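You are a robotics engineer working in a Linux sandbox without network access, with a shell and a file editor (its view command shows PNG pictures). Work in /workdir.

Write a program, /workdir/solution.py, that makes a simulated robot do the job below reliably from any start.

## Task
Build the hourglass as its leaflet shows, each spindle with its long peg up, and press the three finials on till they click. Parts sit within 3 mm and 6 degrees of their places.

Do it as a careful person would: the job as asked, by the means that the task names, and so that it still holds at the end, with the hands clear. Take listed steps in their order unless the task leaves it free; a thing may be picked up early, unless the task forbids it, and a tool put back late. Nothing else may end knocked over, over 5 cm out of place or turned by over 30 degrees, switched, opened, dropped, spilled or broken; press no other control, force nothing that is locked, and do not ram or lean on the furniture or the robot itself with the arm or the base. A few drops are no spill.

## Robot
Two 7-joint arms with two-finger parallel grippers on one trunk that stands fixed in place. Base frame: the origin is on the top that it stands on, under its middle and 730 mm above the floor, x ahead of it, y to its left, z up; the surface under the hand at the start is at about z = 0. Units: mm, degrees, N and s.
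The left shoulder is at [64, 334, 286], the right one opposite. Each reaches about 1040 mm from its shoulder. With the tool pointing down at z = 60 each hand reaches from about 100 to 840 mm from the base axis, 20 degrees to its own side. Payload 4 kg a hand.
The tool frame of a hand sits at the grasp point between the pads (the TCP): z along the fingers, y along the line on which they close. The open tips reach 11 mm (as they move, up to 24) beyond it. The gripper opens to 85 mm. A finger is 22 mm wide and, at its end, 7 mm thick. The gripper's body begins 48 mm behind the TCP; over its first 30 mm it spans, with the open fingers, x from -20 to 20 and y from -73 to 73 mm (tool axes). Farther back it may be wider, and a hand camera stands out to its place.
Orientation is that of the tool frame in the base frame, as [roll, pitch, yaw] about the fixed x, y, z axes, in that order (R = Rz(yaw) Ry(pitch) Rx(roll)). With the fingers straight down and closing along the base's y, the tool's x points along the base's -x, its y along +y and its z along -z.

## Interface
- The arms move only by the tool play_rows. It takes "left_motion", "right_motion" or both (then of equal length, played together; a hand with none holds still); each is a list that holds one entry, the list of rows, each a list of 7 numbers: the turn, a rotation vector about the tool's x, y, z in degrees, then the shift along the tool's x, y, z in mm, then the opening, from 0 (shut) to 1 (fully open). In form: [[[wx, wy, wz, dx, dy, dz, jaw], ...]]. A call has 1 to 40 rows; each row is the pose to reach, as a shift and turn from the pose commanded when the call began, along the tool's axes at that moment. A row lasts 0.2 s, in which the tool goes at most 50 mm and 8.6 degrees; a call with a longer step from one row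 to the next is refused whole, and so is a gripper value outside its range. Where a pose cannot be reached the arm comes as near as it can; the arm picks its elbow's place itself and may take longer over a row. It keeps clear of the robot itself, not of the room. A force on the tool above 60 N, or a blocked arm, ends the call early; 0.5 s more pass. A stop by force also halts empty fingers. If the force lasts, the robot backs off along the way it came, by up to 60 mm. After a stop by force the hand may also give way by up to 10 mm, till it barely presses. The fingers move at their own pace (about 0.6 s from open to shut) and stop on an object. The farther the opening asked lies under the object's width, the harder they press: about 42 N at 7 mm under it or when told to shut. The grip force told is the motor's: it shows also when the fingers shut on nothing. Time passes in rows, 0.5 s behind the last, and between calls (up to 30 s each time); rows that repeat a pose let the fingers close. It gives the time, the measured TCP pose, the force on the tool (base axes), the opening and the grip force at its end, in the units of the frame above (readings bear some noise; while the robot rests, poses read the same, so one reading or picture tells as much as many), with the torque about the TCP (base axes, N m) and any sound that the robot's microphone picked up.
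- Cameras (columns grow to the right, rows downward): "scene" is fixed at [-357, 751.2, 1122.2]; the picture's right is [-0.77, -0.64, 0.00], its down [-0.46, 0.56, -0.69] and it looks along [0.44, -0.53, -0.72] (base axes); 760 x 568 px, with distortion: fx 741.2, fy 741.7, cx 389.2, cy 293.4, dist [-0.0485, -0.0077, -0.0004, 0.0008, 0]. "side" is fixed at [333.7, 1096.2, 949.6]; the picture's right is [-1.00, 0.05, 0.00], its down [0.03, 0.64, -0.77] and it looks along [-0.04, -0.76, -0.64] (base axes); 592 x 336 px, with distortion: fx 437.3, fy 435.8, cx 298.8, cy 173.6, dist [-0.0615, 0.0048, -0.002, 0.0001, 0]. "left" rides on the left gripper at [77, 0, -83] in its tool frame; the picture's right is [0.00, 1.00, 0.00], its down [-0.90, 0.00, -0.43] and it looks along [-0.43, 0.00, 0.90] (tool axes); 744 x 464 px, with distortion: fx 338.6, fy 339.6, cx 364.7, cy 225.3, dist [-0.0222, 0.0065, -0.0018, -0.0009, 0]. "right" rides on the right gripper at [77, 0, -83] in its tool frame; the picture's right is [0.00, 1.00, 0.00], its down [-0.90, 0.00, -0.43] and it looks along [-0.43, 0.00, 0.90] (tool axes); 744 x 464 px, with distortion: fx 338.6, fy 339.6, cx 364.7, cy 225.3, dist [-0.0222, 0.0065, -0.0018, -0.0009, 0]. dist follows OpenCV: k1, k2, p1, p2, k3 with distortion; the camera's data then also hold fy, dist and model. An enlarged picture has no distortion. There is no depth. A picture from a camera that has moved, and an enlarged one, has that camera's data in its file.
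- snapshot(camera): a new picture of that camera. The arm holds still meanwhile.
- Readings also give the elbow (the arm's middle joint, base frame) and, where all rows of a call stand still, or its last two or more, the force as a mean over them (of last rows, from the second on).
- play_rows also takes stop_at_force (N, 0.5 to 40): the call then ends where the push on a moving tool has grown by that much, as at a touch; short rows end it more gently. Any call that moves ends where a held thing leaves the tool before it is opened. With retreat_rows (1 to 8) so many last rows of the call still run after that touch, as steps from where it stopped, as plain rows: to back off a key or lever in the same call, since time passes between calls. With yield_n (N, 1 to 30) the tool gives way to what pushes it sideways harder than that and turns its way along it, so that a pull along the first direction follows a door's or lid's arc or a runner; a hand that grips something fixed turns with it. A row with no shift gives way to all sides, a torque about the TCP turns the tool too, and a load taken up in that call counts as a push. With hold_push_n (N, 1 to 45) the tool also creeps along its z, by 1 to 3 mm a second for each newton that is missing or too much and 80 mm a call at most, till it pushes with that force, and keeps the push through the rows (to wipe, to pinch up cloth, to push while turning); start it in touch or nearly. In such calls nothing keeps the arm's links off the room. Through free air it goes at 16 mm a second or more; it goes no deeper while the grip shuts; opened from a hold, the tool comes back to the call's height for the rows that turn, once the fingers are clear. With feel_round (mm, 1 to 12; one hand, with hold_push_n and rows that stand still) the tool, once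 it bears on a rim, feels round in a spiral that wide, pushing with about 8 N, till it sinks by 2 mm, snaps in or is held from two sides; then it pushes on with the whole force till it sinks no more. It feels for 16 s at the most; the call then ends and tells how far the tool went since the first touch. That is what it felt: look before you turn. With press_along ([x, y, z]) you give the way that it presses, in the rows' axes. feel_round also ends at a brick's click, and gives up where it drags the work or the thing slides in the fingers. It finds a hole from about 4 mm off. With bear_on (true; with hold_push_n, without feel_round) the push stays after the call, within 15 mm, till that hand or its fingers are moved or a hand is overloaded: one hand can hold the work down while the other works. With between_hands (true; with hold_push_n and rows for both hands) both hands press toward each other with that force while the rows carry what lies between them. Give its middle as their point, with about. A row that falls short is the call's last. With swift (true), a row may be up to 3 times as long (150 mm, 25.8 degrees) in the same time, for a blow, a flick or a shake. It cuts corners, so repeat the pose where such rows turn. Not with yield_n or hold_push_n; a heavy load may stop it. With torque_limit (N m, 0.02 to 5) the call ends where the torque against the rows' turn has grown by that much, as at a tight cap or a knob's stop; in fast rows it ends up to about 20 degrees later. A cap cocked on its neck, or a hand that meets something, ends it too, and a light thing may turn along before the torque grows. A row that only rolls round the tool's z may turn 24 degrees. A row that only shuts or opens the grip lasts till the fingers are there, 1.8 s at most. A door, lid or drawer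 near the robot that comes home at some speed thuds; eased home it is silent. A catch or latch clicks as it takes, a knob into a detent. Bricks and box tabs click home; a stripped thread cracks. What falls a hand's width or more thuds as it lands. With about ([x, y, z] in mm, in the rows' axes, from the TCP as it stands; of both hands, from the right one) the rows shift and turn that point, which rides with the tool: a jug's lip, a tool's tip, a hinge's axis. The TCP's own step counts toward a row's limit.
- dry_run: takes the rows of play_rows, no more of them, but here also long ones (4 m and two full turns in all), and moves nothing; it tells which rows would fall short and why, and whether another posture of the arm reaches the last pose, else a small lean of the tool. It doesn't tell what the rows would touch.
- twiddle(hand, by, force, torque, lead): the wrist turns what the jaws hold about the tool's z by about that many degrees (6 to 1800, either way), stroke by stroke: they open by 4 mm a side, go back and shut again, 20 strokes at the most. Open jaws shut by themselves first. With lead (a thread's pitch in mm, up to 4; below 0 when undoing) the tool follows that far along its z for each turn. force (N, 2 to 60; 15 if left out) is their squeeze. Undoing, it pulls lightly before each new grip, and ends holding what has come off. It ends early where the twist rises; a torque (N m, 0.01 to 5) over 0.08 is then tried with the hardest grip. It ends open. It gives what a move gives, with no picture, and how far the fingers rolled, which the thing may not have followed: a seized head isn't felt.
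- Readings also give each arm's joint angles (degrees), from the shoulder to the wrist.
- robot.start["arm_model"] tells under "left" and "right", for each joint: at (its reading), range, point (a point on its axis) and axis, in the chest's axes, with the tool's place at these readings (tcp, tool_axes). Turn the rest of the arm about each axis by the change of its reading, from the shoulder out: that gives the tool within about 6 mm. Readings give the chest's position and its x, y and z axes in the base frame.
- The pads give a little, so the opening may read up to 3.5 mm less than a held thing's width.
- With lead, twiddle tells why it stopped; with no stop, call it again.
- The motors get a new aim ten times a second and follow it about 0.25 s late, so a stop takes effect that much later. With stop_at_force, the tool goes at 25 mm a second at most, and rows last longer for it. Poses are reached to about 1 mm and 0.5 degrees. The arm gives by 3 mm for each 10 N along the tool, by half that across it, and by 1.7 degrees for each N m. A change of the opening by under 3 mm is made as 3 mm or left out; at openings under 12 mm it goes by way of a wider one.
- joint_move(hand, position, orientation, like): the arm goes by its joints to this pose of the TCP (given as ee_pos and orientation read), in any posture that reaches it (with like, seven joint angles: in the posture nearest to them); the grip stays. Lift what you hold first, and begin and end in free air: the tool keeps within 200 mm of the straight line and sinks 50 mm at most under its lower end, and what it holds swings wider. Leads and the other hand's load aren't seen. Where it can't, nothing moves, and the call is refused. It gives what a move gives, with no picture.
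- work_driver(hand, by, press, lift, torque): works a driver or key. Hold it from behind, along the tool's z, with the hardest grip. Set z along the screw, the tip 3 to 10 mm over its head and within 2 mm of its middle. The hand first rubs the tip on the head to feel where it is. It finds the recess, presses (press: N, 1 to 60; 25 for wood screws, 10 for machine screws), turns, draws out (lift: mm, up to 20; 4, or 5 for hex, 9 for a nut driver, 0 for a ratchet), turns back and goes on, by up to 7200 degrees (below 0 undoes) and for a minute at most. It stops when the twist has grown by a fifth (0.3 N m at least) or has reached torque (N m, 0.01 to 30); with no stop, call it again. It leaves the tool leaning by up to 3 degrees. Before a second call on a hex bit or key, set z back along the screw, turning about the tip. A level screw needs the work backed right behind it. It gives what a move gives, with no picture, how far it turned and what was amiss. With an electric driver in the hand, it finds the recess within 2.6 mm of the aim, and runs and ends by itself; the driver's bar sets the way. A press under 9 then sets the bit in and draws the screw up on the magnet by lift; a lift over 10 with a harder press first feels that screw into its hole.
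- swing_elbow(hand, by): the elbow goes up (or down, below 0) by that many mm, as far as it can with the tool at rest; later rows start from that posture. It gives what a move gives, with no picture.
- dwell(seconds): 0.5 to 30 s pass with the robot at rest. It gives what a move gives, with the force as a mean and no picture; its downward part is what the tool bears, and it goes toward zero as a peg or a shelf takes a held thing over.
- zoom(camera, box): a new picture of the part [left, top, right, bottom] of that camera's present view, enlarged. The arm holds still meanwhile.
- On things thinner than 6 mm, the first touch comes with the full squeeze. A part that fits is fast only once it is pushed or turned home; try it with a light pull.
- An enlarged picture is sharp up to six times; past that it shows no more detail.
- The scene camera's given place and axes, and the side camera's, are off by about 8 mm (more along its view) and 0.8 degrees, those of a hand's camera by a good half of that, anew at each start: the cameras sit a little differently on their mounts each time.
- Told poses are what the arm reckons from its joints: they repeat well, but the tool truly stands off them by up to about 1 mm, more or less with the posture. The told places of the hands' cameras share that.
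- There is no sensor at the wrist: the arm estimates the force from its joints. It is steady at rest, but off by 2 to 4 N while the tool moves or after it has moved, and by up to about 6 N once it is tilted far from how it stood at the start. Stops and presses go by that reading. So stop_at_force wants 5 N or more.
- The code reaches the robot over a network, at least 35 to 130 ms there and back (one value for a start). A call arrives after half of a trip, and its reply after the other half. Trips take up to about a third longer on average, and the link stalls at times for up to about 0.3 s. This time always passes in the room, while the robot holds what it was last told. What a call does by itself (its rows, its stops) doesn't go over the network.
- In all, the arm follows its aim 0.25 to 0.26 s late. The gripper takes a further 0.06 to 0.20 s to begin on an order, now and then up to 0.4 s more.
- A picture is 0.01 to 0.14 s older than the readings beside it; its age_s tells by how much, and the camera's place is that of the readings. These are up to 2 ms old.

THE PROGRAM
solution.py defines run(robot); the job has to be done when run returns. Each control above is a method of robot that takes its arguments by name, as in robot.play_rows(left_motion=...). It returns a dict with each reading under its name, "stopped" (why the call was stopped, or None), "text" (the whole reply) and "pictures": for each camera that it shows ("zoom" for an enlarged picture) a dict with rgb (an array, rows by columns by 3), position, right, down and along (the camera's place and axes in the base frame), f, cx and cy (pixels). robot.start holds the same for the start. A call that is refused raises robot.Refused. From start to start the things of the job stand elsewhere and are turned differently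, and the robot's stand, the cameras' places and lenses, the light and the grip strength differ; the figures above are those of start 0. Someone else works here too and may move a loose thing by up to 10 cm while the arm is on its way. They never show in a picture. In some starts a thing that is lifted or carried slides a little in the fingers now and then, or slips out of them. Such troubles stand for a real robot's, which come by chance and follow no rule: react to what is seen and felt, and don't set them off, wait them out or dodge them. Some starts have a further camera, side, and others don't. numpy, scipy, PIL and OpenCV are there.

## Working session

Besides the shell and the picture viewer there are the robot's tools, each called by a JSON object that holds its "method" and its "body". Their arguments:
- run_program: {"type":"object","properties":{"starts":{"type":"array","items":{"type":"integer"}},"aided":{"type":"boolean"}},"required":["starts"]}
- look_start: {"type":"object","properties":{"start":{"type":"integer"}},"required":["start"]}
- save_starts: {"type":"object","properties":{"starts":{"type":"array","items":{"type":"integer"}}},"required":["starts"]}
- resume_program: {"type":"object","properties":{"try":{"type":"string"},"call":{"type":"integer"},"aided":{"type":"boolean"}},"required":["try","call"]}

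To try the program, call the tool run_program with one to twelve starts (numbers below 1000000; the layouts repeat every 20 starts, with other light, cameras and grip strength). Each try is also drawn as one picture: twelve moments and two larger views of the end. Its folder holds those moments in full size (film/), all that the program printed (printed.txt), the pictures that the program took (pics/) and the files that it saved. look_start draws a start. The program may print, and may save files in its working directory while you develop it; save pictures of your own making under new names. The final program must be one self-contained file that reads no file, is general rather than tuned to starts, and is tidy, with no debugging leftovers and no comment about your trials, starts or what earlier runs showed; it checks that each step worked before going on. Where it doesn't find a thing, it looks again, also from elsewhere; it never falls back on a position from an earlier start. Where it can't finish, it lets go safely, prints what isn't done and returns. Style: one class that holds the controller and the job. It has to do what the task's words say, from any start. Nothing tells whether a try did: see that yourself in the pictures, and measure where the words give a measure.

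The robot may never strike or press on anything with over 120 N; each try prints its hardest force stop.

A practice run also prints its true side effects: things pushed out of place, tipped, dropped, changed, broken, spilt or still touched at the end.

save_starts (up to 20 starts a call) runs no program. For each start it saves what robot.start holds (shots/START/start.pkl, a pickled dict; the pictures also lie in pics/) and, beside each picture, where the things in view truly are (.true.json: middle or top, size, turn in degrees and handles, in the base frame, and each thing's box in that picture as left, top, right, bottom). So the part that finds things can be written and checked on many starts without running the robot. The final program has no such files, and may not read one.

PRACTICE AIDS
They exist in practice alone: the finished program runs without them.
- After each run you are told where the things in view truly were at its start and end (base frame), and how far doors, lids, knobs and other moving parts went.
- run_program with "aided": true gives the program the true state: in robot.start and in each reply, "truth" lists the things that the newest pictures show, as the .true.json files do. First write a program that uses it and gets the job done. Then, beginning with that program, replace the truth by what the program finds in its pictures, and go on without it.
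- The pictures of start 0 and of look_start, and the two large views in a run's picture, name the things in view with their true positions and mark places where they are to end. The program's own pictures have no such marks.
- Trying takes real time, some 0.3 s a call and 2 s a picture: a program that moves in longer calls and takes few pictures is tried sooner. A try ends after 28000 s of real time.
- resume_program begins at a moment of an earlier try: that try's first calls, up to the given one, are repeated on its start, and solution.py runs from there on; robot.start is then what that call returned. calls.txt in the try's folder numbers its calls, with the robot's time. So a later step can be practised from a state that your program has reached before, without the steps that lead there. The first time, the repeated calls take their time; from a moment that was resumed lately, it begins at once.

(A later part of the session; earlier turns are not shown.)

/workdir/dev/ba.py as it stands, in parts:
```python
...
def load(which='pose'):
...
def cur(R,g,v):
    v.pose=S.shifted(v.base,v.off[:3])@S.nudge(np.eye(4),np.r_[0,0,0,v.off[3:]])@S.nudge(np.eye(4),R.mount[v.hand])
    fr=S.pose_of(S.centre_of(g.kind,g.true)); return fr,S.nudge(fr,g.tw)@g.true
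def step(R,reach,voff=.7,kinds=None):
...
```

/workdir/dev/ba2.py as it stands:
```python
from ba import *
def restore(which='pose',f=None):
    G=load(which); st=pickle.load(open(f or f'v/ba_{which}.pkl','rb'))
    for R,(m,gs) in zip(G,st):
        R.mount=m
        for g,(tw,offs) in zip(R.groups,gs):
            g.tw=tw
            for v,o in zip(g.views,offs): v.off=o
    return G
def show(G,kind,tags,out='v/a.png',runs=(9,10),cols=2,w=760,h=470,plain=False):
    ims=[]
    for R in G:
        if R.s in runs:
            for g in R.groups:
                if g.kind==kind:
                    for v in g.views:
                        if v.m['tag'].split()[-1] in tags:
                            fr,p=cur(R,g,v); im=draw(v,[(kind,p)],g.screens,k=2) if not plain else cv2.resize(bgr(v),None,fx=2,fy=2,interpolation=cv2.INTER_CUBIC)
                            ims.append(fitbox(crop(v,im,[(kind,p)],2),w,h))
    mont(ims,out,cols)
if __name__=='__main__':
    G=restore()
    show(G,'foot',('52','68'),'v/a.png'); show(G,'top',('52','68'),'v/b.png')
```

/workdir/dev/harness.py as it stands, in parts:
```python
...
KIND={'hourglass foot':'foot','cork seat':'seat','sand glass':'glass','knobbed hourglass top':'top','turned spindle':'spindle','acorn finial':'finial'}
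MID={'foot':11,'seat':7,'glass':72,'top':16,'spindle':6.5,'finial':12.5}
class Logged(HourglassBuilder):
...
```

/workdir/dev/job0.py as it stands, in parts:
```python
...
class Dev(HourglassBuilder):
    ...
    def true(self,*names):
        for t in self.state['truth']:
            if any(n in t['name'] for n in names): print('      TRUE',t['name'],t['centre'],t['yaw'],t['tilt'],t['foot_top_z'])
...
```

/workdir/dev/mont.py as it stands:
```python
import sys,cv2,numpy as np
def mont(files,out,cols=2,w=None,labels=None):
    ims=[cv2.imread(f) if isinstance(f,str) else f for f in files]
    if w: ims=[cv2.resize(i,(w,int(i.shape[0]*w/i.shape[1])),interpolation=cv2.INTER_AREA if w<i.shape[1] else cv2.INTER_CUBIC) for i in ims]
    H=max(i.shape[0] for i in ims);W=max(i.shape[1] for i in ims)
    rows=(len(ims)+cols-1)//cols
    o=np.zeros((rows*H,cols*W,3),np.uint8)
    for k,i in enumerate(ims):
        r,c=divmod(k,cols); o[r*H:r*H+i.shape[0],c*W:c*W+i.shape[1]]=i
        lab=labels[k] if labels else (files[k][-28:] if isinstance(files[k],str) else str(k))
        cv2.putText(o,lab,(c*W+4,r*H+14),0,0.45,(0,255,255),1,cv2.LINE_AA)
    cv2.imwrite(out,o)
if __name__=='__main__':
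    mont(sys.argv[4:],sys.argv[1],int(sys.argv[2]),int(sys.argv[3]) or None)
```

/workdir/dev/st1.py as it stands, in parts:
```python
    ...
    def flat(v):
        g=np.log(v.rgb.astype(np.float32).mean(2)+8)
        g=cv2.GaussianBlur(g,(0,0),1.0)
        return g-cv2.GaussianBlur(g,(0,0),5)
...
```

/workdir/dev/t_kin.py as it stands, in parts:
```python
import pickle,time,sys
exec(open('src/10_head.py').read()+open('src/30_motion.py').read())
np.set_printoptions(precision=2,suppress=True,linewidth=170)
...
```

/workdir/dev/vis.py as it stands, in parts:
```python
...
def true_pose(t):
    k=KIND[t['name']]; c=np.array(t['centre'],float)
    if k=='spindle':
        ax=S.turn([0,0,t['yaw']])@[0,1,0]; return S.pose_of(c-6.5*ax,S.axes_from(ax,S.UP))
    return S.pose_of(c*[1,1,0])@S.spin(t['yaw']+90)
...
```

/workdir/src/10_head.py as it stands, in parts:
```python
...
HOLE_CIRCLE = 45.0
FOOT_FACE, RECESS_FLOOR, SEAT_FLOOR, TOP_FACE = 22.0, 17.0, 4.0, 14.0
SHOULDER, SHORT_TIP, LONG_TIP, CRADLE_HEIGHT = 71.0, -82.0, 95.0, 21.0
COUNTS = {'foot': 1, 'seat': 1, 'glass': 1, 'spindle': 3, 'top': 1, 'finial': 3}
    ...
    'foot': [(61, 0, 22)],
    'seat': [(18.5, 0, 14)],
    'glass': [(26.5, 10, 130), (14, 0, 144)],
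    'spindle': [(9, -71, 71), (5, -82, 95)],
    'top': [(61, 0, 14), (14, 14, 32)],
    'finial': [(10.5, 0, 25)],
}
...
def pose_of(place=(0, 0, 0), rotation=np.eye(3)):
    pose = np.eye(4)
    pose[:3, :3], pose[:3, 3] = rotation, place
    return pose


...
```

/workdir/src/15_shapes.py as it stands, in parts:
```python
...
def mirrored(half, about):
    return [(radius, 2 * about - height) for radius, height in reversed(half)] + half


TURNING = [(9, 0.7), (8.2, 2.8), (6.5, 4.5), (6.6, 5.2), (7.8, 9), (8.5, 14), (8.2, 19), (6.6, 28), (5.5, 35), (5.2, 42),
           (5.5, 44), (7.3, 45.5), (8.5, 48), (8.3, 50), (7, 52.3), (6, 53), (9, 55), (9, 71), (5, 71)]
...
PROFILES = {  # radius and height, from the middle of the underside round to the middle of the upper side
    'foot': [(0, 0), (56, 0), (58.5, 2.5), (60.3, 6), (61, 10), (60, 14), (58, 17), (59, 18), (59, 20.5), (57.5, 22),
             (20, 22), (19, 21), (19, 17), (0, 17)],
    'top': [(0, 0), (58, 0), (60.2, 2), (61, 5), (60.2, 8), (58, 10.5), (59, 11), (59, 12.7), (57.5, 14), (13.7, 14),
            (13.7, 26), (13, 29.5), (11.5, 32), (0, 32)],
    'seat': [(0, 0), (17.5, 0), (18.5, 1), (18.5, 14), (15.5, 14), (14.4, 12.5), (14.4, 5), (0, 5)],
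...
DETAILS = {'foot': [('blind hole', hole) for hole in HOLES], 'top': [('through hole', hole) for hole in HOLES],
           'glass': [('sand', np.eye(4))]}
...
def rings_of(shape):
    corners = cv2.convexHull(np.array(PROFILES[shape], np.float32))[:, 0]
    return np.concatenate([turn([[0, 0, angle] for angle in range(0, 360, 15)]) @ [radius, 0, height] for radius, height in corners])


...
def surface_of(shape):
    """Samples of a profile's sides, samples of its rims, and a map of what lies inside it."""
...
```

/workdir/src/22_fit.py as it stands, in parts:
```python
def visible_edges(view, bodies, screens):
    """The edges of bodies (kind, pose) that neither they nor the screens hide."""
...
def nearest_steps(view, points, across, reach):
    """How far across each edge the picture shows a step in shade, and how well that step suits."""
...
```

View /workdir/v/a.png

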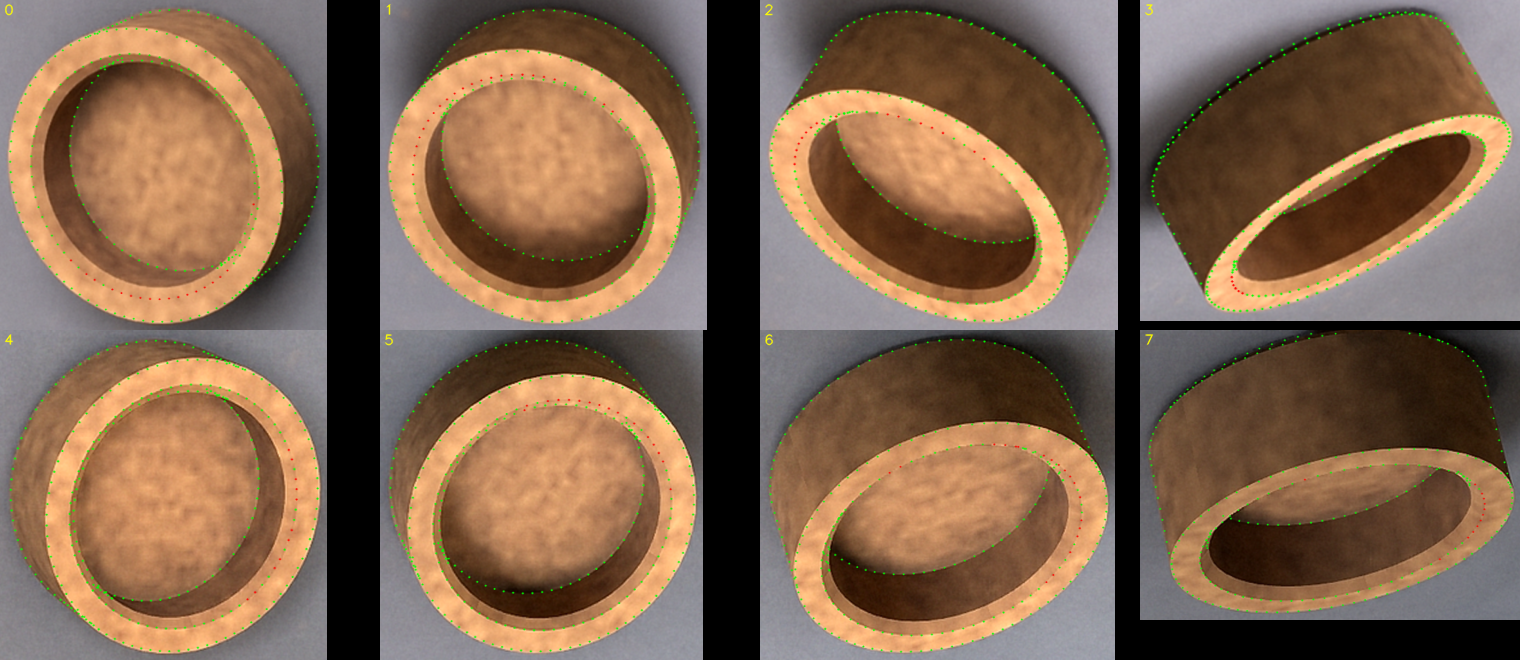

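View /workdir/v/b.png

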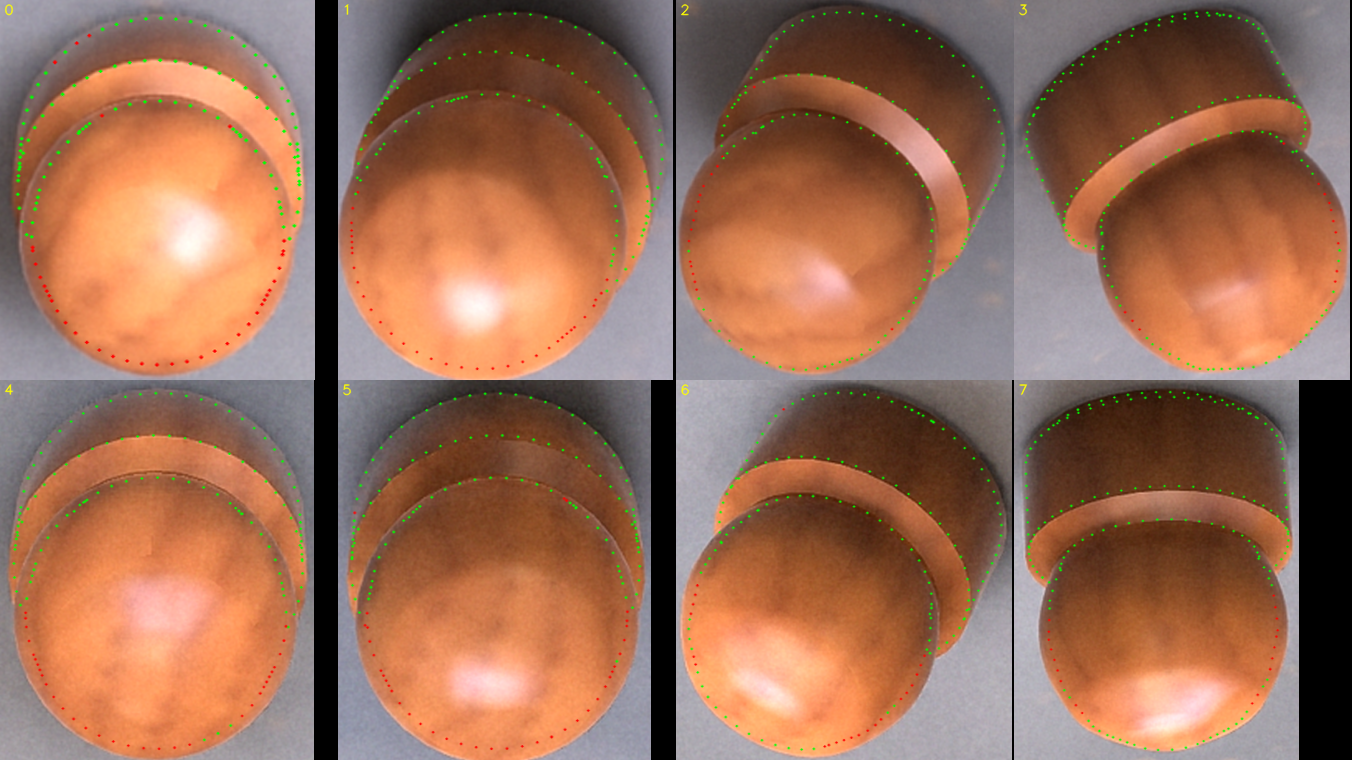

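View /workdir/v/c.png

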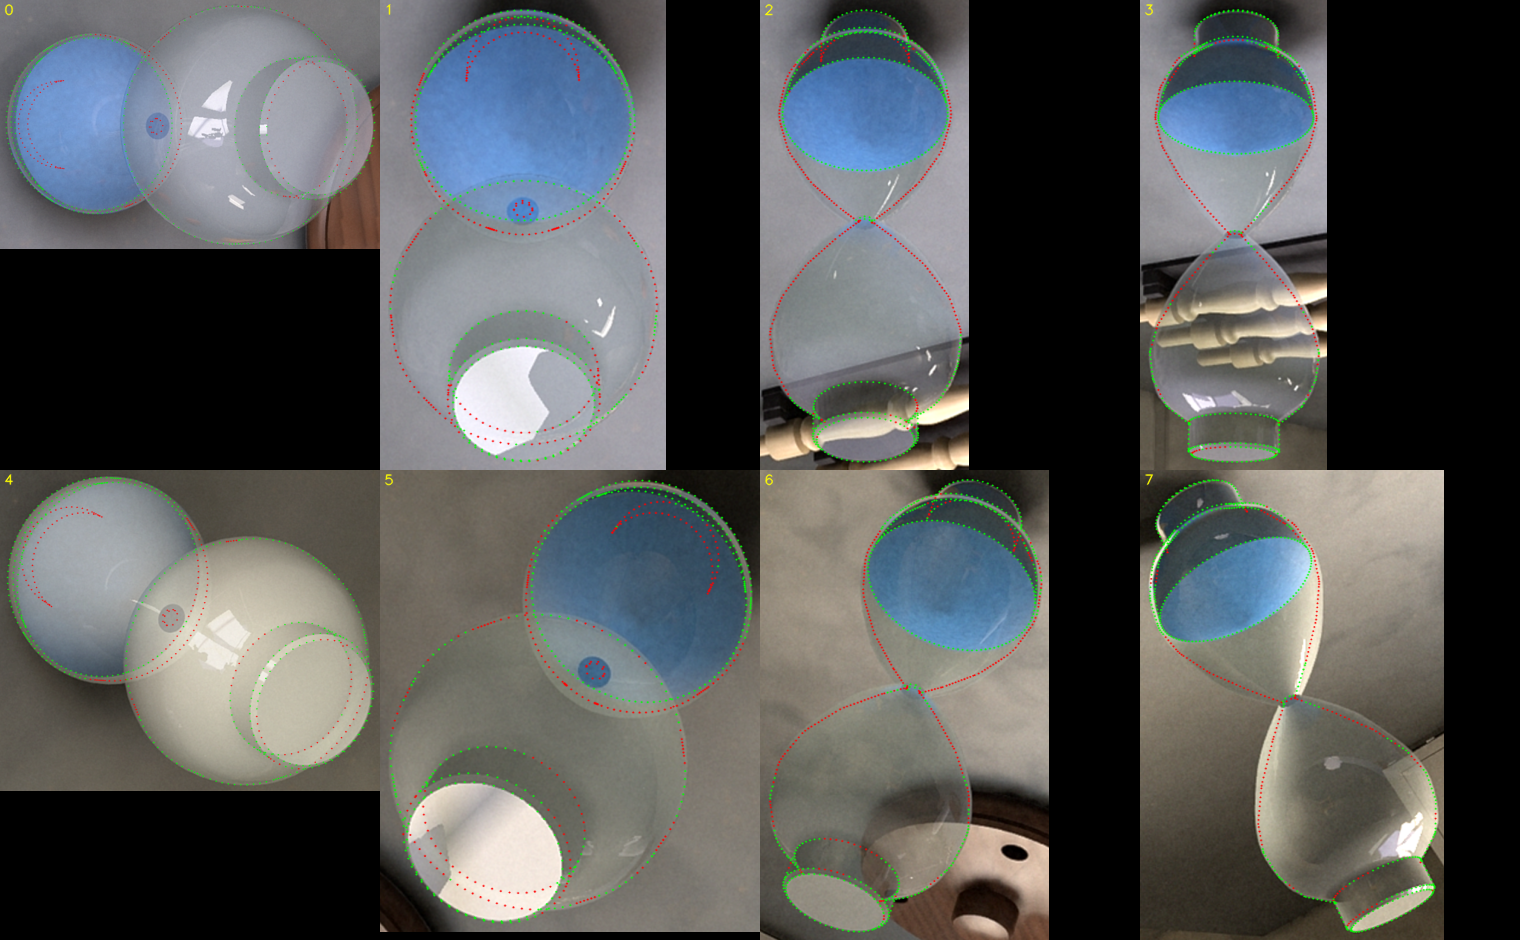

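View /workdir/v/d.png

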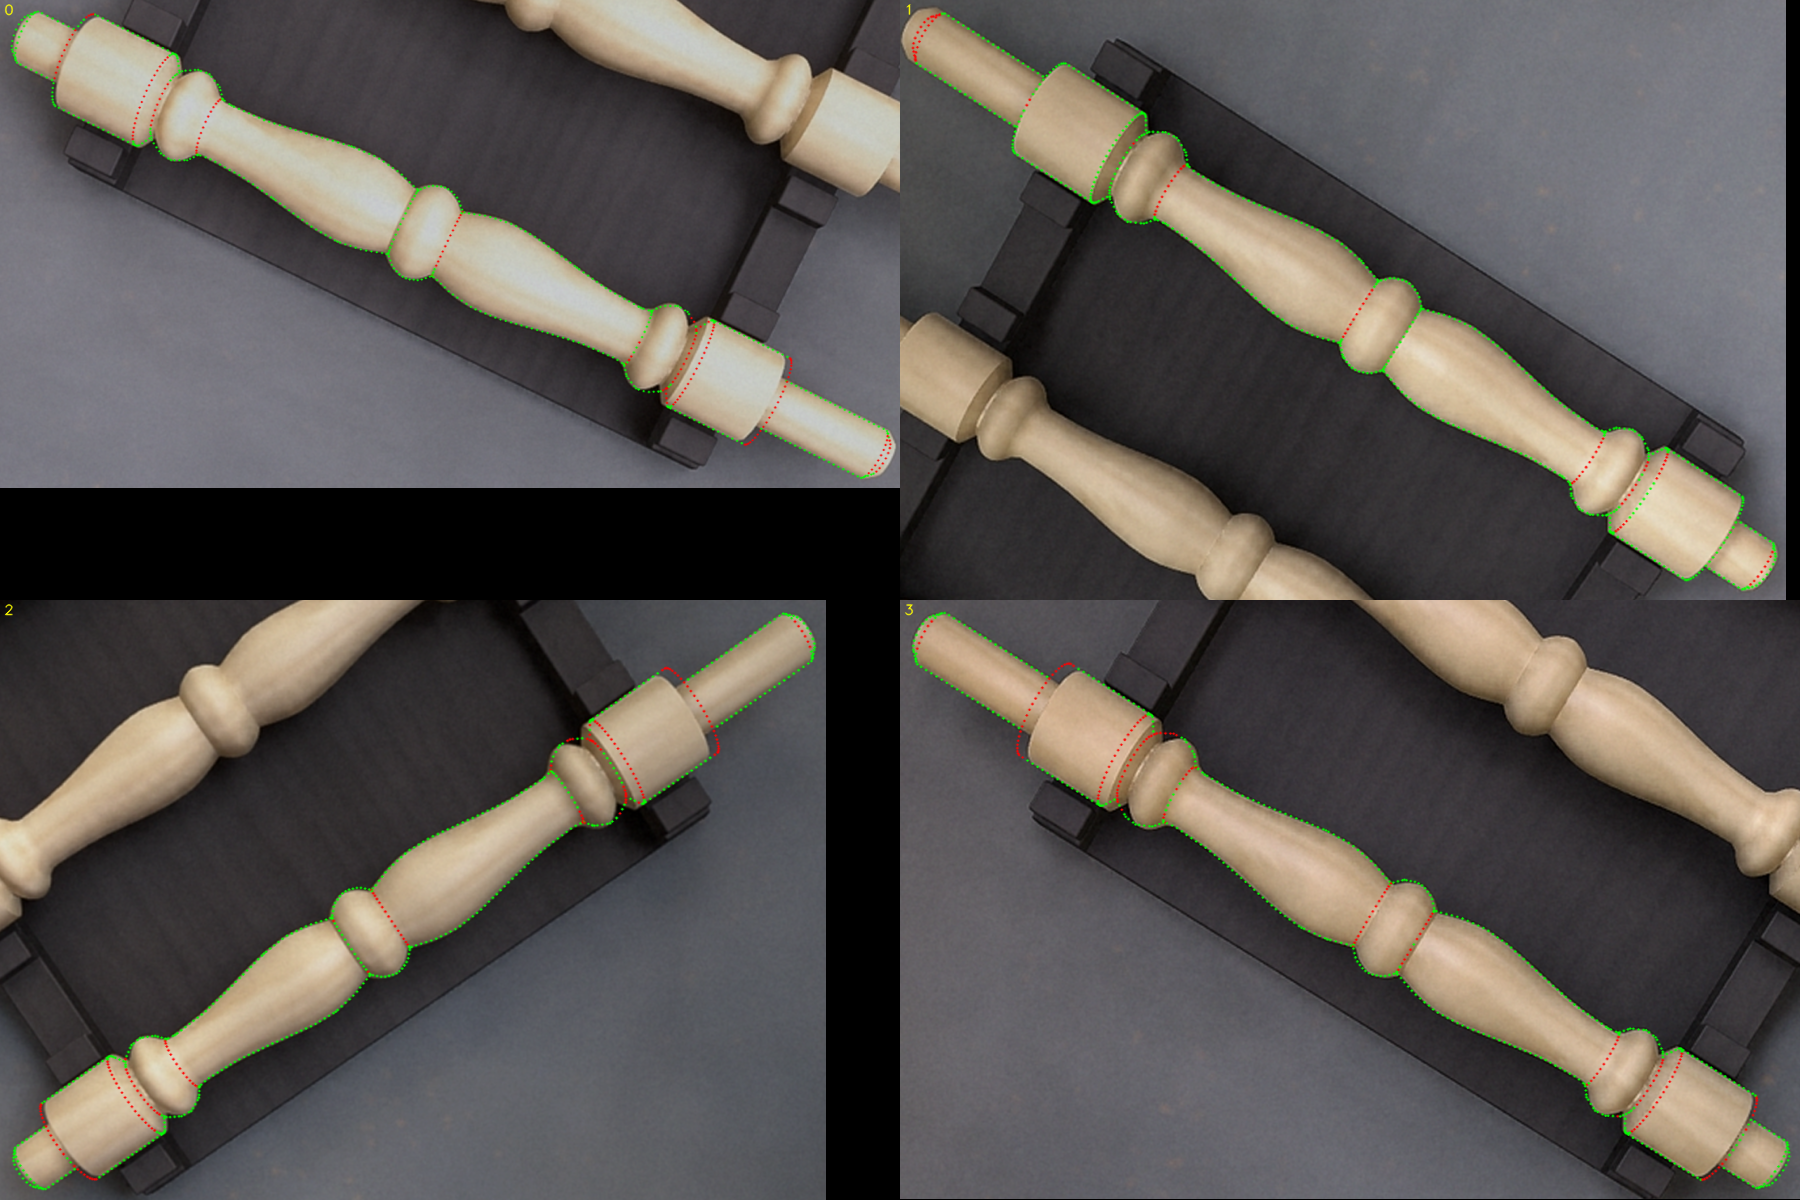

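```bash
cd /workdir; cat > dev/ba3.py <<'E'
from ba2 import *
import copy
TURN=[(9, 0.7), (8.2, 2.8), (6.5, 4.5), (6.6, 5.2), (7.8, 9), (8.5, 14), (8.2, 19), (6.6, 27.6), (5.5, 34.5), (5.2, 41.4),(5.5, 43.4), (7.3, 44.8), (8.3, 47.3), (8.1, 49.3), (6.5, 51.5), (6, 52.2), (9, 54), (9, 70), (5, 70)]
BULB=[(3, 72.5),(8,78), (13.5, 85), (20, 94), (24.8, 104), (26.5, 112), (25.5, 120), (21.5, 128), (14, 134), (14, 143), (13, 144), (0, 144)]
P={'foot':[(0,3),(57,3),(59.3,5),(60.7,8),(61,11),(60,14.5),(58,17),(59,18),(59,20.5),(57.5,22),(20,22),(19,21),(19,17),(0,17)],
'top':[(0,0),(58,0),(60,2),(61,5),(60.5,8),(58,11),(59,12),(59,14.5),(57.5,16),(20,16),(13.7,17),(13.7,27),(12.3,31),(0,32)],
'seat':[(0,0),(17.8,0),(18.5,1),(18.5,14),(15.6,14),(14.3,12.7),(14.3,5),(0,5)],
'finial':[(0,0),(9.8,0),(10.6,1),(10.6,8.8),(8.3,10.3),(9.5,13),(9.9,16),(9,19.7),(6.8,22.8),(3.5,24.6),(0,25)],
'sand':[(0, 10), (12, 10), (19.5, 16), (24, 24), (25.5, 32), (0, 44)],
'blind hole': [(7, 22), (6, 22), (5.15, 21)],'through hole': [(7, 16), (5.6, 16), (5.6, 15)],
'glass':BULB,'spindle':TURN+[(5,94.5),(3.5,96),(3.5,-81),(5,-79.5)]}
P={k:np.array(v,float) for k,v in P.items()}
def full(k,a):
    a=[tuple(x) for x in a]
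    if k=='glass': return S.mirrored(a,72)
    if k=='spindle': return [(0,a[-2][1]),a[-2],a[-1],*S.mirrored(a[:-4],0),a[-4],a[-3],(0,a[-3][1])]
    return a
def install():
    for k in P: S.PROFILES[k]=full(k,P[k])
    S.surface_of.cache_clear(); S.rings_of.cache_clear()
def jac(k):
    base=np.array(full(k,P[k])); J=[]
    for i in range(P[k].size):
        a=P[k].copy(); a.flat[i]+=1; J.append(np.array(full(k,a))-base)
    return np.array(J)  # param, vertex, 2
P0=copy.deepcopy(P)
def profile_step(G,reach):
    H={k:0 for k in P}; b={k:0 for k in P}; JJ={k:jac(k) for k in P}
    for R in G:
        for g in R.groups:
            for v in g.views:
                fr,p=cur(R,g,v); X,A=S.visible_edges(v,[(g.kind,p)],g.screens)
                if len(X)<15: continue
                t,w=S.nearest_steps(v,X,A,reach); cands=[]
                for sh,pl in [(g.kind,np.eye(4))]+S.DETAILS.get(g.kind,[]):
                    q=p@pl; L=(X-q[:3,3])@q[:3,:3]; a=A@q[:3,:3]; r=np.hypot(L[:,0],L[:,1]); rz=np.c_[r,L[:,2]]
                    arz=np.c_[(a[:,:2]*L[:,:2]).sum(1)/np.maximum(r,1e-6),a[:,2]]
                    pr=np.array(S.PROFILES[sh]); d=np.diff(pr,axis=0); u=np.clip(((rz[:,None]-pr[:-1])*d).sum(2)/(d*d).sum(1),0,1)
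                    dist=np.linalg.norm(pr[:-1]+u[...,None]*d-rz[:,None],axis=2); j=dist.argmin(1); n=np.arange(len(j)); u=u[n,j]; m=dist[n,j]<.01
                    if not m.any(): continue
                    J=np.einsum('pnc,nc->np',JJ[sh][:,j[m]]*(1-u[m])[:,None]+JJ[sh][:,j[m]+1]*u[m][:,None],arz[m])
                    W=w[m]/reach**2*.1; H[sh]=H[sh]+J.T*W@J; b[sh]=b[sh]+J.T@(W*t[m])
    for k in P:
        sig=np.full(P[k].shape,.6); sig[P0[k][:,0]==0,0]=1e-3
        for z in {'foot':[22],'blind hole':[22],'top':[0,16],'through hole':[16],'seat':[0,14],'finial':[0,25],'glass':[144]}.get(k,[]): sig[P0[k][:,1]==z,1]=.02
        if k=='sand': sig*=2
        Hk=H[k]+np.diag(1/sig.ravel()**2); P[k]+=np.linalg.solve(Hk,b[k]-((P[k]-P0[k])/sig**2).ravel()).reshape(-1,2)
    install()
if __name__=='__main__':
    install(); G=load('pose'); st=pickle.load(open('v/ba_pose.pkl','rb'))
    for R,(m,gs) in zip(G,st):
        R.mount=m
        for g in R.groups:
            if g.kind=='spindle': g.true=g.true@S.pose_of([0,0,-1])
    for r in(3,2,1.5,1): print([round(step(R,r),3) for R in G])
    for r in(1,.8,.7,.6,.5,.4,.4,.4):
        profile_step(G,r); print([round(step(R,r),3) for R in G],flush=True)
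    for R in G:
        offs=np.array([v.off[:3] for g in R.groups for v in g.views]); print(R.s,R.mount,'view off rms',np.sqrt((offs**2).mean(0)),offs.mean(0),[(g.kind,g.tw[2].round(2),np.mean([v.off[2] for v in g.views]).round(2)) for g in R.groups])
    for k in P: print(k,[tuple(x) for x in P[k].round(1).tolist()])
    pickle.dump(P,open('v/prof.pkl','wb'))
    show(G,'foot',('68',),'v/a1.png'); show(G,'top',('68',),'v/a2.png');show(G,'spindle',('5',),'v/a3.png'); show(G,'finial',('28','68'),'v/a4.png',cols=6,w=250,h=300);show(G,'glass',('52','68'),'v/a5.png',cols=6,w=250,h=470,runs=(10,12,2))
    ims=[cv2.imread(f'v/a{i}.png') for i in range(1,6)]; W=max(i.shape[1] for i in ims); pad=lambda i:np.pad(i,((0,0),(0,W-i.shape[1]),(0,0)))
    cv2.imwrite('v/a.png',np.vstack([pad(i) for i in ims[:3]])); cv2.imwrite('v/b.png',np.vstack([pad(i) for i in ims[3:]]))
E
time python dev/ba3.py
```

```text
[np.float64(0.882), np.float64(0.883), np.float64(0.888), np.float64(0.878), np.float64(0.888)]
[np.float64(0.867), np.float64(0.872), np.float64(0.878), np.float64(0.857), np.float64(0.891)]
[np.float64(0.849), np.float64(0.858), np.float64(0.861), np.float64(0.833), np.float64(0.883)]
[np.float64(0.822), np.float64(0.833), np.float64(0.828), np.float64(0.788), np.float64(0.864)]
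[np.float64(0.848), np.float64(0.86), np.float64(0.857), np.float64(0.818), np.float64(0.891)]
[np.float64(0.839), np.float64(0.847), np.float64(0.843), np.float64(0.794), np.float64(0.881)]
[np.float64(0.832), np.float64(0.839), np.float64(0.831), np.float64(0.777), np.float64(0.872)]
[np.float64(0.824), np.float64(0.828), np.float64(0.821), np.float64(0.763), np.float64(0.869)]
[np.float64(0.806), np.float64(0.809), np.float64(0.804), np.float64(0.74), np.float64(0.853)]
[np.float64(0.785), np.float64(0.787), np.float64(0.784), np.float64(0.714), np.float64(0.835)]
[np.float64(0.79), np.float64(0.79), np.float64(0.789), np.float64(0.717), np.float64(0.84)]
[np.float64(0.793), np.float64(0.792), np.float64(0.791), np.float64(0.719), np.float64(0.842)]
2 {'left': array([-1.36,  2.44, -0.25, -0.01,  0.15, -0.12]), 'right': array([ 0.51,  0.52,  5.22, -0.17, -0.13,  0.06])} view off rms [0.18 0.21 0.26] [-0.02  0.09  0.05] [('foot', np.float64(0.09), np.float64(-0.22)), ('top', np.float64(0.01), np.float64(-0.01)), ('seat', np.float64(-0.07), np.float64(0.17)), ('glass', np.float64(-0.05), np.float64(0.12)), ('finial', np.float64(-0.01), np.float64(0.02)), ('spindle', np.float64(-0.09), np.float64(0.22))]
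10 {'left': array([-4.1 , -2.5 ,  6.02, -0.03, -0.5 , -0.06]), 'right': array([-2.41, -1.97,  2.72,  0.06,  0.04, -0.27])} view off rms [0.23 0.24 0.27] [-0.05 -0.09  0.05] [('foot', np.float64(0.06), np.float64(-0.15)), ('top', np.float64(-0.05), np.float64(0.11)), ('seat', np.float64(-0.12), np.float64(0.29)), ('glass', np.float64(-0.0), np.float64(0.01)), ('finial', np.float64(-0.02), np.float64(0.05)), ('spindle', np.float64(0.01), np.float64(-0.02))]
12 {'left': array([0., 0., 0., 0., 0., 0.]), 'right': array([ 1.52, -0.27,  2.46,  0.11, -0.21, -0.59])} view off rms [0.2  0.16 0.26] [-0.02 -0.03  0.02] [('foot', np.float64(0.08), np.float64(-0.2)), ('top', np.float64(-0.05), np.float64(0.12)), ('seat', np.float64(-0.07), np.float64(0.16)), ('glass', np.float64(0.04), np.float64(-0.11)), ('finial', np.float64(-0.0), np.float64(0.0)), ('spindle', np.float64(-0.05), np.float64(0.11))]
16 {'left': array([-0.74, -1.32, -0.67,  0.02,  0.02,  0.09]), 'right': array([2.83, 2.09, 7.99, 0.77, 0.06, 0.15])} view off rms [0.2  0.25 0.26] [ 0.    0.05 -0.08] [('top', np.float64(-0.02), np.float64(0.05)), ('foot', np.float64(0.09), np.float64(-0.23)), ('seat', np.float64(0.04), np.float64(-0.09)), ('glass', np.float64(0.07), np.float64(-0.16)), ('finial', np.float64(0.01), np.float64(-0.02)), ('spindle', np.float64(-0.0), np.float64(0.0))]
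9 {'left': array([0., 0., 0., 0., 0., 0.]), 'right': array([ 0.86, -1.25,  7.62,  0.1 ,  0.11,  0.08])} view off rms [0.31 0.31 0.33] [-0.07 -0.11  0.09] [('foot', np.float64(0.11), np.float64(-0.28)), ('top', np.float64(-0.07), np.float64(0.17)), ('seat', np.float64(-0.04), np.float64(0.11)), ('finial', np.float64(-0.01), np.float64(0.02)), ('spindle', np.float64(-0.17), np.float64(0.43))]
foot [(-0.0, 3.0), (56.3, 4.2), (59.1, 5.9), (60.8, 7.9), (61.3, 10.9), (60.8, 14.3), (58.1, 16.5), (58.7, 18.1), (59.2, 19.5), (57.6, 22.0), (20.1, 22.0), (19.1, 21.0), (19.2, 17.2), (0.0, 17.0)]
top [(-0.0, 0.0), (58.0, 0.0), (60.5, 1.5), (61.3, 5.1), (60.8, 8.2), (58.1, 10.6), (58.7, 12.1), (59.2, 13.6), (57.7, 16.0), (20.0, 16.0), (13.7, 18.0), (13.8, 27.0), (12.5, 30.8), (-0.0, 32.0)]
seat [(-0.0, 0.0), (17.7, 0.0), (18.7, 0.8), (19.0, 14.0), (14.4, 14.0), (14.4, 12.7), (14.6, 5.1), (0.0, 5.0)]
finial [(0.0, -0.0), (9.9, -0.0), (10.6, 0.4), (10.9, 9.1), (8.7, 10.5), (9.7, 13.0), (10.2, 16.0), (9.3, 19.8), (7.2, 22.9), (3.6, 24.8), (0.0, 25.0)]
sand [(0.0, 10.0), (12.2, 9.4), (21.2, 17.5), (24.2, 23.4), (25.7, 32.3), (0.0, 44.6)]
blind hole [(7.0, 22.0), (5.9, 22.0), (5.0, 21.2)]
through hole [(7.0, 16.0), (5.4, 16.0), (5.6, 15.0)]
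glass [(3.4, 72.0), (8.4, 77.6), (14.7, 84.2), (20.7, 93.5), (25.5, 104.3), (26.9, 112.1), (25.7, 120.1), (22.2, 127.3), (14.1, 133.7), (13.7, 143.0), (12.9, 144.0), (-0.0, 144.0)]
spindle [(9.0, 0.7), (8.1, 2.8), (6.6, 4.5), (6.7, 5.3), (7.9, 9.2), (8.6, 13.8), (8.2, 19.1), (6.7, 27.7), (5.6, 34.4), (5.3, 41.5), (5.6, 43.6), (7.4, 45.4), (8.7, 47.7), (8.1, 49.3), (6.3, 51.3), (6.1, 51.5), (9.1, 53.7), (8.9, 69.6), (5.1, 69.8), (4.9, 94.4), (3.3, 95.6), (3.5, -80.8), (4.8, -80.1)]
real	1m53.800s
user	3m5.714s
sys	0m1.305s
```

View /workdir/v/a.png

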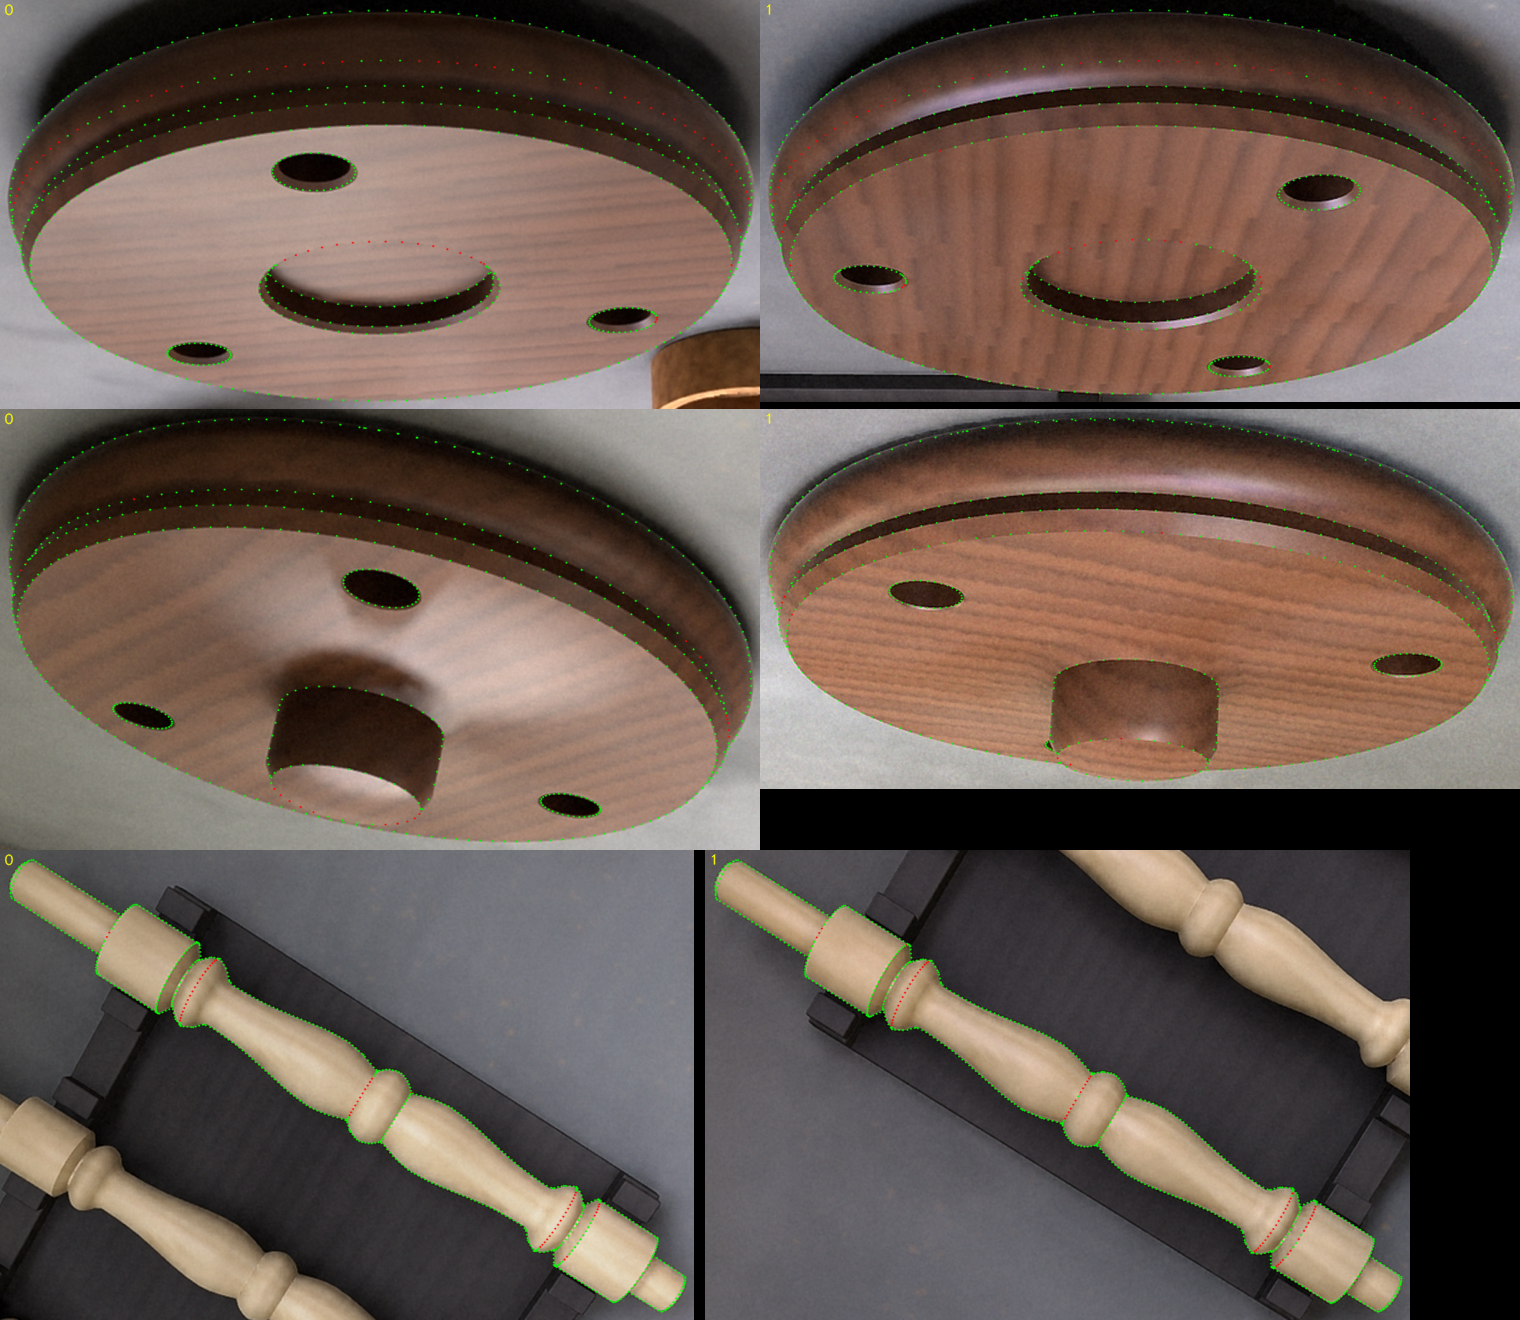

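View /workdir/v/b.png

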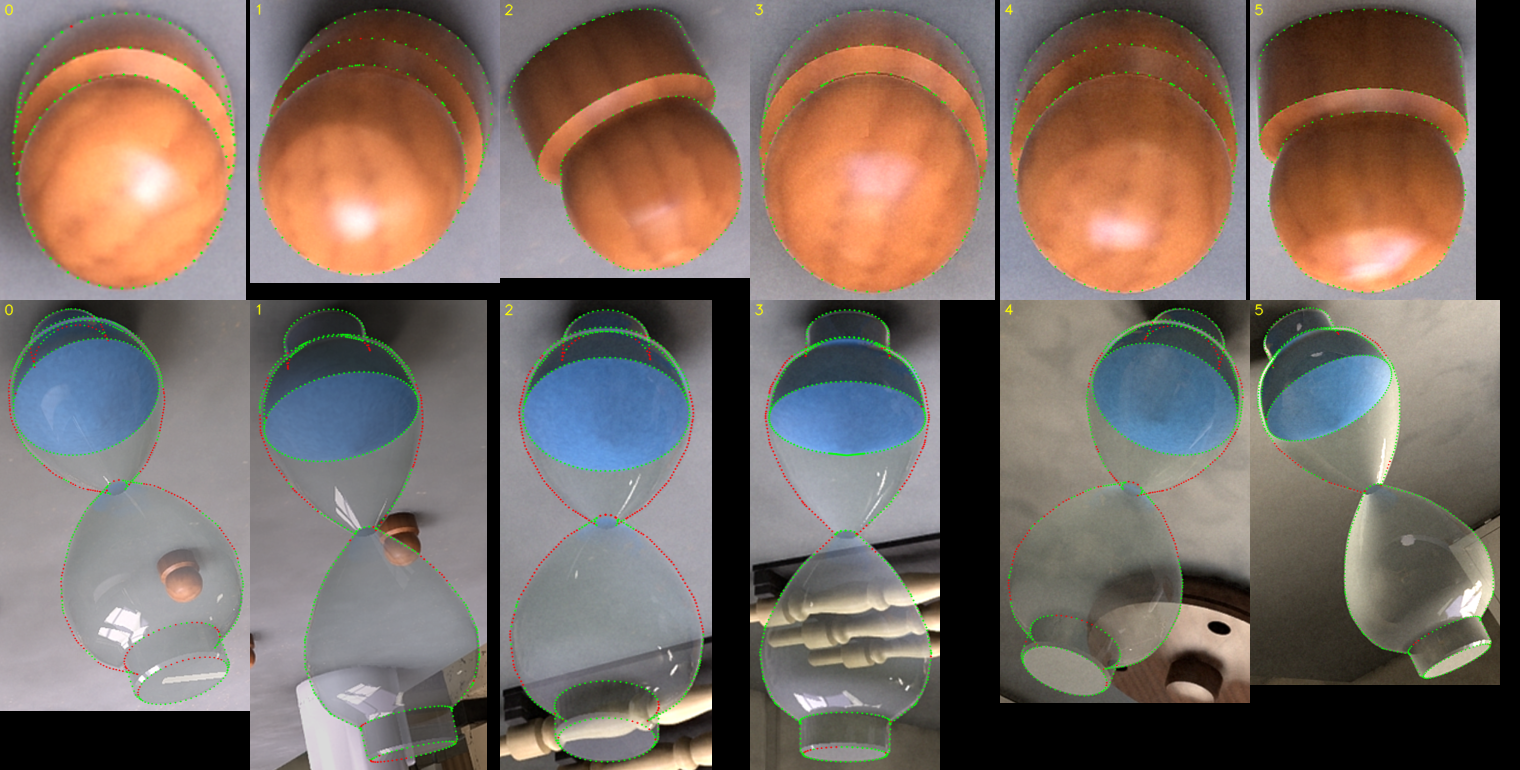

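```bash
cd /workdir; python - <<'E'
import re
p='src/15_shapes.py'; s=open(p).read()
a=s.index('TURNING ='); b=s.index('HOLES =')
s=s[:a]+'''TURNING = [(9, 0.7), (8.1, 2.8), (6.6, 4.5), (6.7, 5.3), (7.9, 9.2), (8.6, 13.8), (8.2, 19.1), (6.7, 27.7), (5.6, 34.4),
           (5.3, 41.5), (5.8, 43.7), (7.4, 45.3), (8.4, 47), (8.4, 48.6), (7.6, 50.2), (6.1, 51.6), (9, 53.7), (9, 69.8),
           (5, 69.8)]
BULB = [(3.4, 72.1), (8.4, 77.6), (14.7, 84.2), (20.7, 93.5), (25.5, 104.3), (26.9, 112), (25.7, 120.1), (22.2, 127.3),
        (14, 133.7), (13.8, 143), (12.9, 144), (0, 144)]
MOULDING = [(60.6, -14), (61.2, -11), (60.7, -8.2), (59.7, -6.6), (58.1, -5.4), (59.2, -2.4), (57.6, 0)]
PROFILES = {  # radius and height, from the middle of the underside round to the middle of the upper side
    'foot': [(0, 4), (56.3, 4.2), (59.1, 5.9), *np.add(MOULDING, [0, FOOT_FACE]), (20.1, 22), (19.1, 21), (19.1, 17.1), (0, 17)],
    'top': [(0, 0), (58, 0), *np.add(MOULDING, [0, TOP_FACE]), (20, 16), (13.7, 18), (13.8, 27), (12.5, 30.8), (0, 32)],
    'seat': [(0, 0), (17.8, 0), (18.8, 0.8), (18.9, 14), (15.4, 14), (14.4, 12.9), (14.5, 5), (0, 5)],
    'glass': mirrored(BULB, 72),
    'sand': [(0, 9.5), (12.2, 9.5), (21.2, 17.5), (24.2, 23.4), (25.7, 32.3), (0, 44.6)],
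    'spindle': [(0, -81), (3.6, -81), (4.9, -79.9), *mirrored(TURNING, 0), (4.9, 94.4), (3.4, 95.7), (0, 95.7)],
    'finial': [(0, 0), (10, 0), (10.7, 0.5), (10.9, 9.1), (8.7, 10.5), (9.7, 13), (10.2, 16), (9.3, 19.8), (7.2, 22.9),
               (3.6, 24.8), (0, 25)],
    'blind hole': [(7, 22), (5.95, 22), (5.05, 21.1)],
    'through hole': [(7, 16), (5.45, 16), (5.45, 15)],
}
'''+s[b:]
open(p,'w').write(s)
p='src/10_head.py'; s=open(p).read()
s=s.replace('22.0, 17.0, 4.0, 14.0','22.0, 17.0, 5.0, 16.0').replace('71.0, -82.0, 95.0, 21.0','70.0, -81.0, 96.0, 21.0')
s=s.replace("[(9, -71, 71), (5, -82, 95)]","[(9, -70, 70), (5, -81, 96)]").replace("[(61, 0, 14), (14, 14, 32)]","[(61, 0, 16), (14, 16, 32)]").replace("[(10.5, 0, 25)]","[(11, 0, 25)]").replace("[(18.5, 0, 14)]","[(19, 0, 14)]").replace("[(26.5, 10, 130), (14, 0, 144)]","[(27, 10, 134), (14, 0, 144)]")
open(p,'w').write(s)
E
sed -i "s/'spindle':6.5/'spindle':7.5/" dev/harness.py; sed -i 's/c-6.5\*ax/c-7.5*ax/' dev/vis.py
for s in 13 18; do echo "=== $s"; grep -n -B4 -A3 "left the tool" runs/008_start$s/log.txt | cut -c1-260 | sed 's/ q \[[^]]*\]//'; done; ls runs/008_start13; cat runs/008_start13/printed.txt | head
```

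```text
=== 13
40-  #28 play_ l t67.9 [470.5, 165.2, 105.5] F [-0.5, 0.1, -2.5] w 16.3  HELD [-0.2 -0.1  0.3] tilt 90 vs 90 grip 42.0
41-  handover 31.231302291596222 (330, 150, 200) [0, -1, 1.7] 0
42-   REFUSED joint_move it found no way there; nothing moved
43-  #29 joint l t73.9 [358.8, 194.3, 111.8] F [-0.5, 0.8, -1.2] w 16.3  HELD [ 0.2 -0.4  0. ] tilt 96 vs 96 grip 41.9
44:  #30 joint l t77.0 [335.0, 180.8, 142.9] F [0.0, -0.2, -0.3] w 0.0 ['stopped (left hand): the held thing left the tool; the commanded pose is now the measured one'] HELD [-73.6 -21.  113.5] tilt 90 vs 67 grip 32.7
45-Traceback (most recent call last):
46-  File "solution.py", line 613, in run
47-    try: Dev(robot).job(); m='ok'
--
62-    return self.after_move(hand, tools[-1], reply)
63-           ~~~~~~~~~~~~~~~^^^^^^^^^^^^^^^^^^^^^^^^
64-  File "solution.py", line 417, in after_move
65-    raise Setback(f'the {hand} arm was stopped: {reply["stopped"]}')
66:<run_path>.Setback: the left arm was stopped: stopped (left hand): the held thing left the tool; the commanded pose is now the measured one
=== 18
20-  #12 joint r t30.1 [167.1, -309.4, 184.9] F [-1.6, -0.4, 0.3] w 48.6  
21-  #13 play_ r t31.1 [166.9, -309.4, 140.0] F [-0.9, 0.0, 0.8] w 73.5  
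22-  #14 play_ r t32.6 [167.0, -309.2, 115.4] F [-0.3, -1.4, 0.8] w 73.5  
23-  #15 play_ r t34.3 [167.0, -309.2, 115.6] F [-0.1, -1.3, 0.8] w 53.5  
24:  #16 play_ r t35.9 [167.3, -309.1, 185.4] F [0.1, -1.1, 0.8] w 6.3 ['stopped in row 4 (right hand): the held thing left the tool; the commanded pose is now the measured one'] HELD [39.2 -0.4 58.2] tilt 1 vs 0 grip 2.3
25-  #17 joint r t40.2 [425.9, -51.8, 186.3] F [0.4, 0.7, -1.8] w 0.0  HELD [218.2 310.5 -70.8] tilt 0 vs 0 grip 22.8
26-  #18 play_ r t41.5 [425.4, -52.0, 150.3] F [1.2, 0.1, -0.6] w 0.0  HELD [196.6 310.4 -99.5] tilt 0 vs 0 grip 22.2
27-  #19 play_ r t43.9 [425.3, -51.9, 132.8] F [0.5, 0.1, -1.3] w 0.0  HELD [ 186.8  309.9 -114. ] tilt 0 vs 0 grip 21.1
--
164-  #114 play_ l t266.5 [416.3, 279.0, 25.9] F [1.0, -1.1, 3.3] w 40.2  
165-  #115 play_ l t268.2 [416.3, 279.0, 26.0] F [0.5, -1.3, 3.3] w 21.3  
166-  #116 play_ l t269.6 [416.1, 278.9, 96.6] F [-0.9, -0.5, 0.7] w 21.3  HELD [ 0.1 -0.1  0. ] tilt 0 vs 0 grip 35.6
167-  #117 joint r t272.2 [439.4, -280.0, 399.8] F [-0.9, 0.3, -2.2] w 32.9  
168:  #118 joint l t274.8 [437.9, 115.9, 202.3] F [-3.1, 2.7, 1.1] w 0.0 ['heard: thud', 'stopped (left hand): the held thing left the tool; the commanded pose is now the measured one'] HELD [  8.1 153.8  -6.6] tilt 0 vs 1 grip 26
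169-Traceback (most recent call last):
170-  File "solution.py", line 613, in run
171-    try: Dev(robot).job(); m='ok'
--
186-    return self.after_move(hand, tools[-1], reply)
187-           ~~~~~~~~~~~~~~~^^^^^^^^^^^^^^^^^^^^^^^^
188-  File "solution.py", line 417, in after_move
189-    raise Setback(f'the {hand} arm was stopped: {reply["stopped"]}')
190:<run_path>.Setback: the left arm was stopped: stopped (left hand): the held thing left the tool; the commanded pose is now the measured one
calls.txt
film
film.png
log.txt
pics
printed.txt
solution.py
Setback('the left arm was stopped: stopped (left hand): the held thing left the tool; the commanded pose is now the measured one') real 72.34556174278259
```

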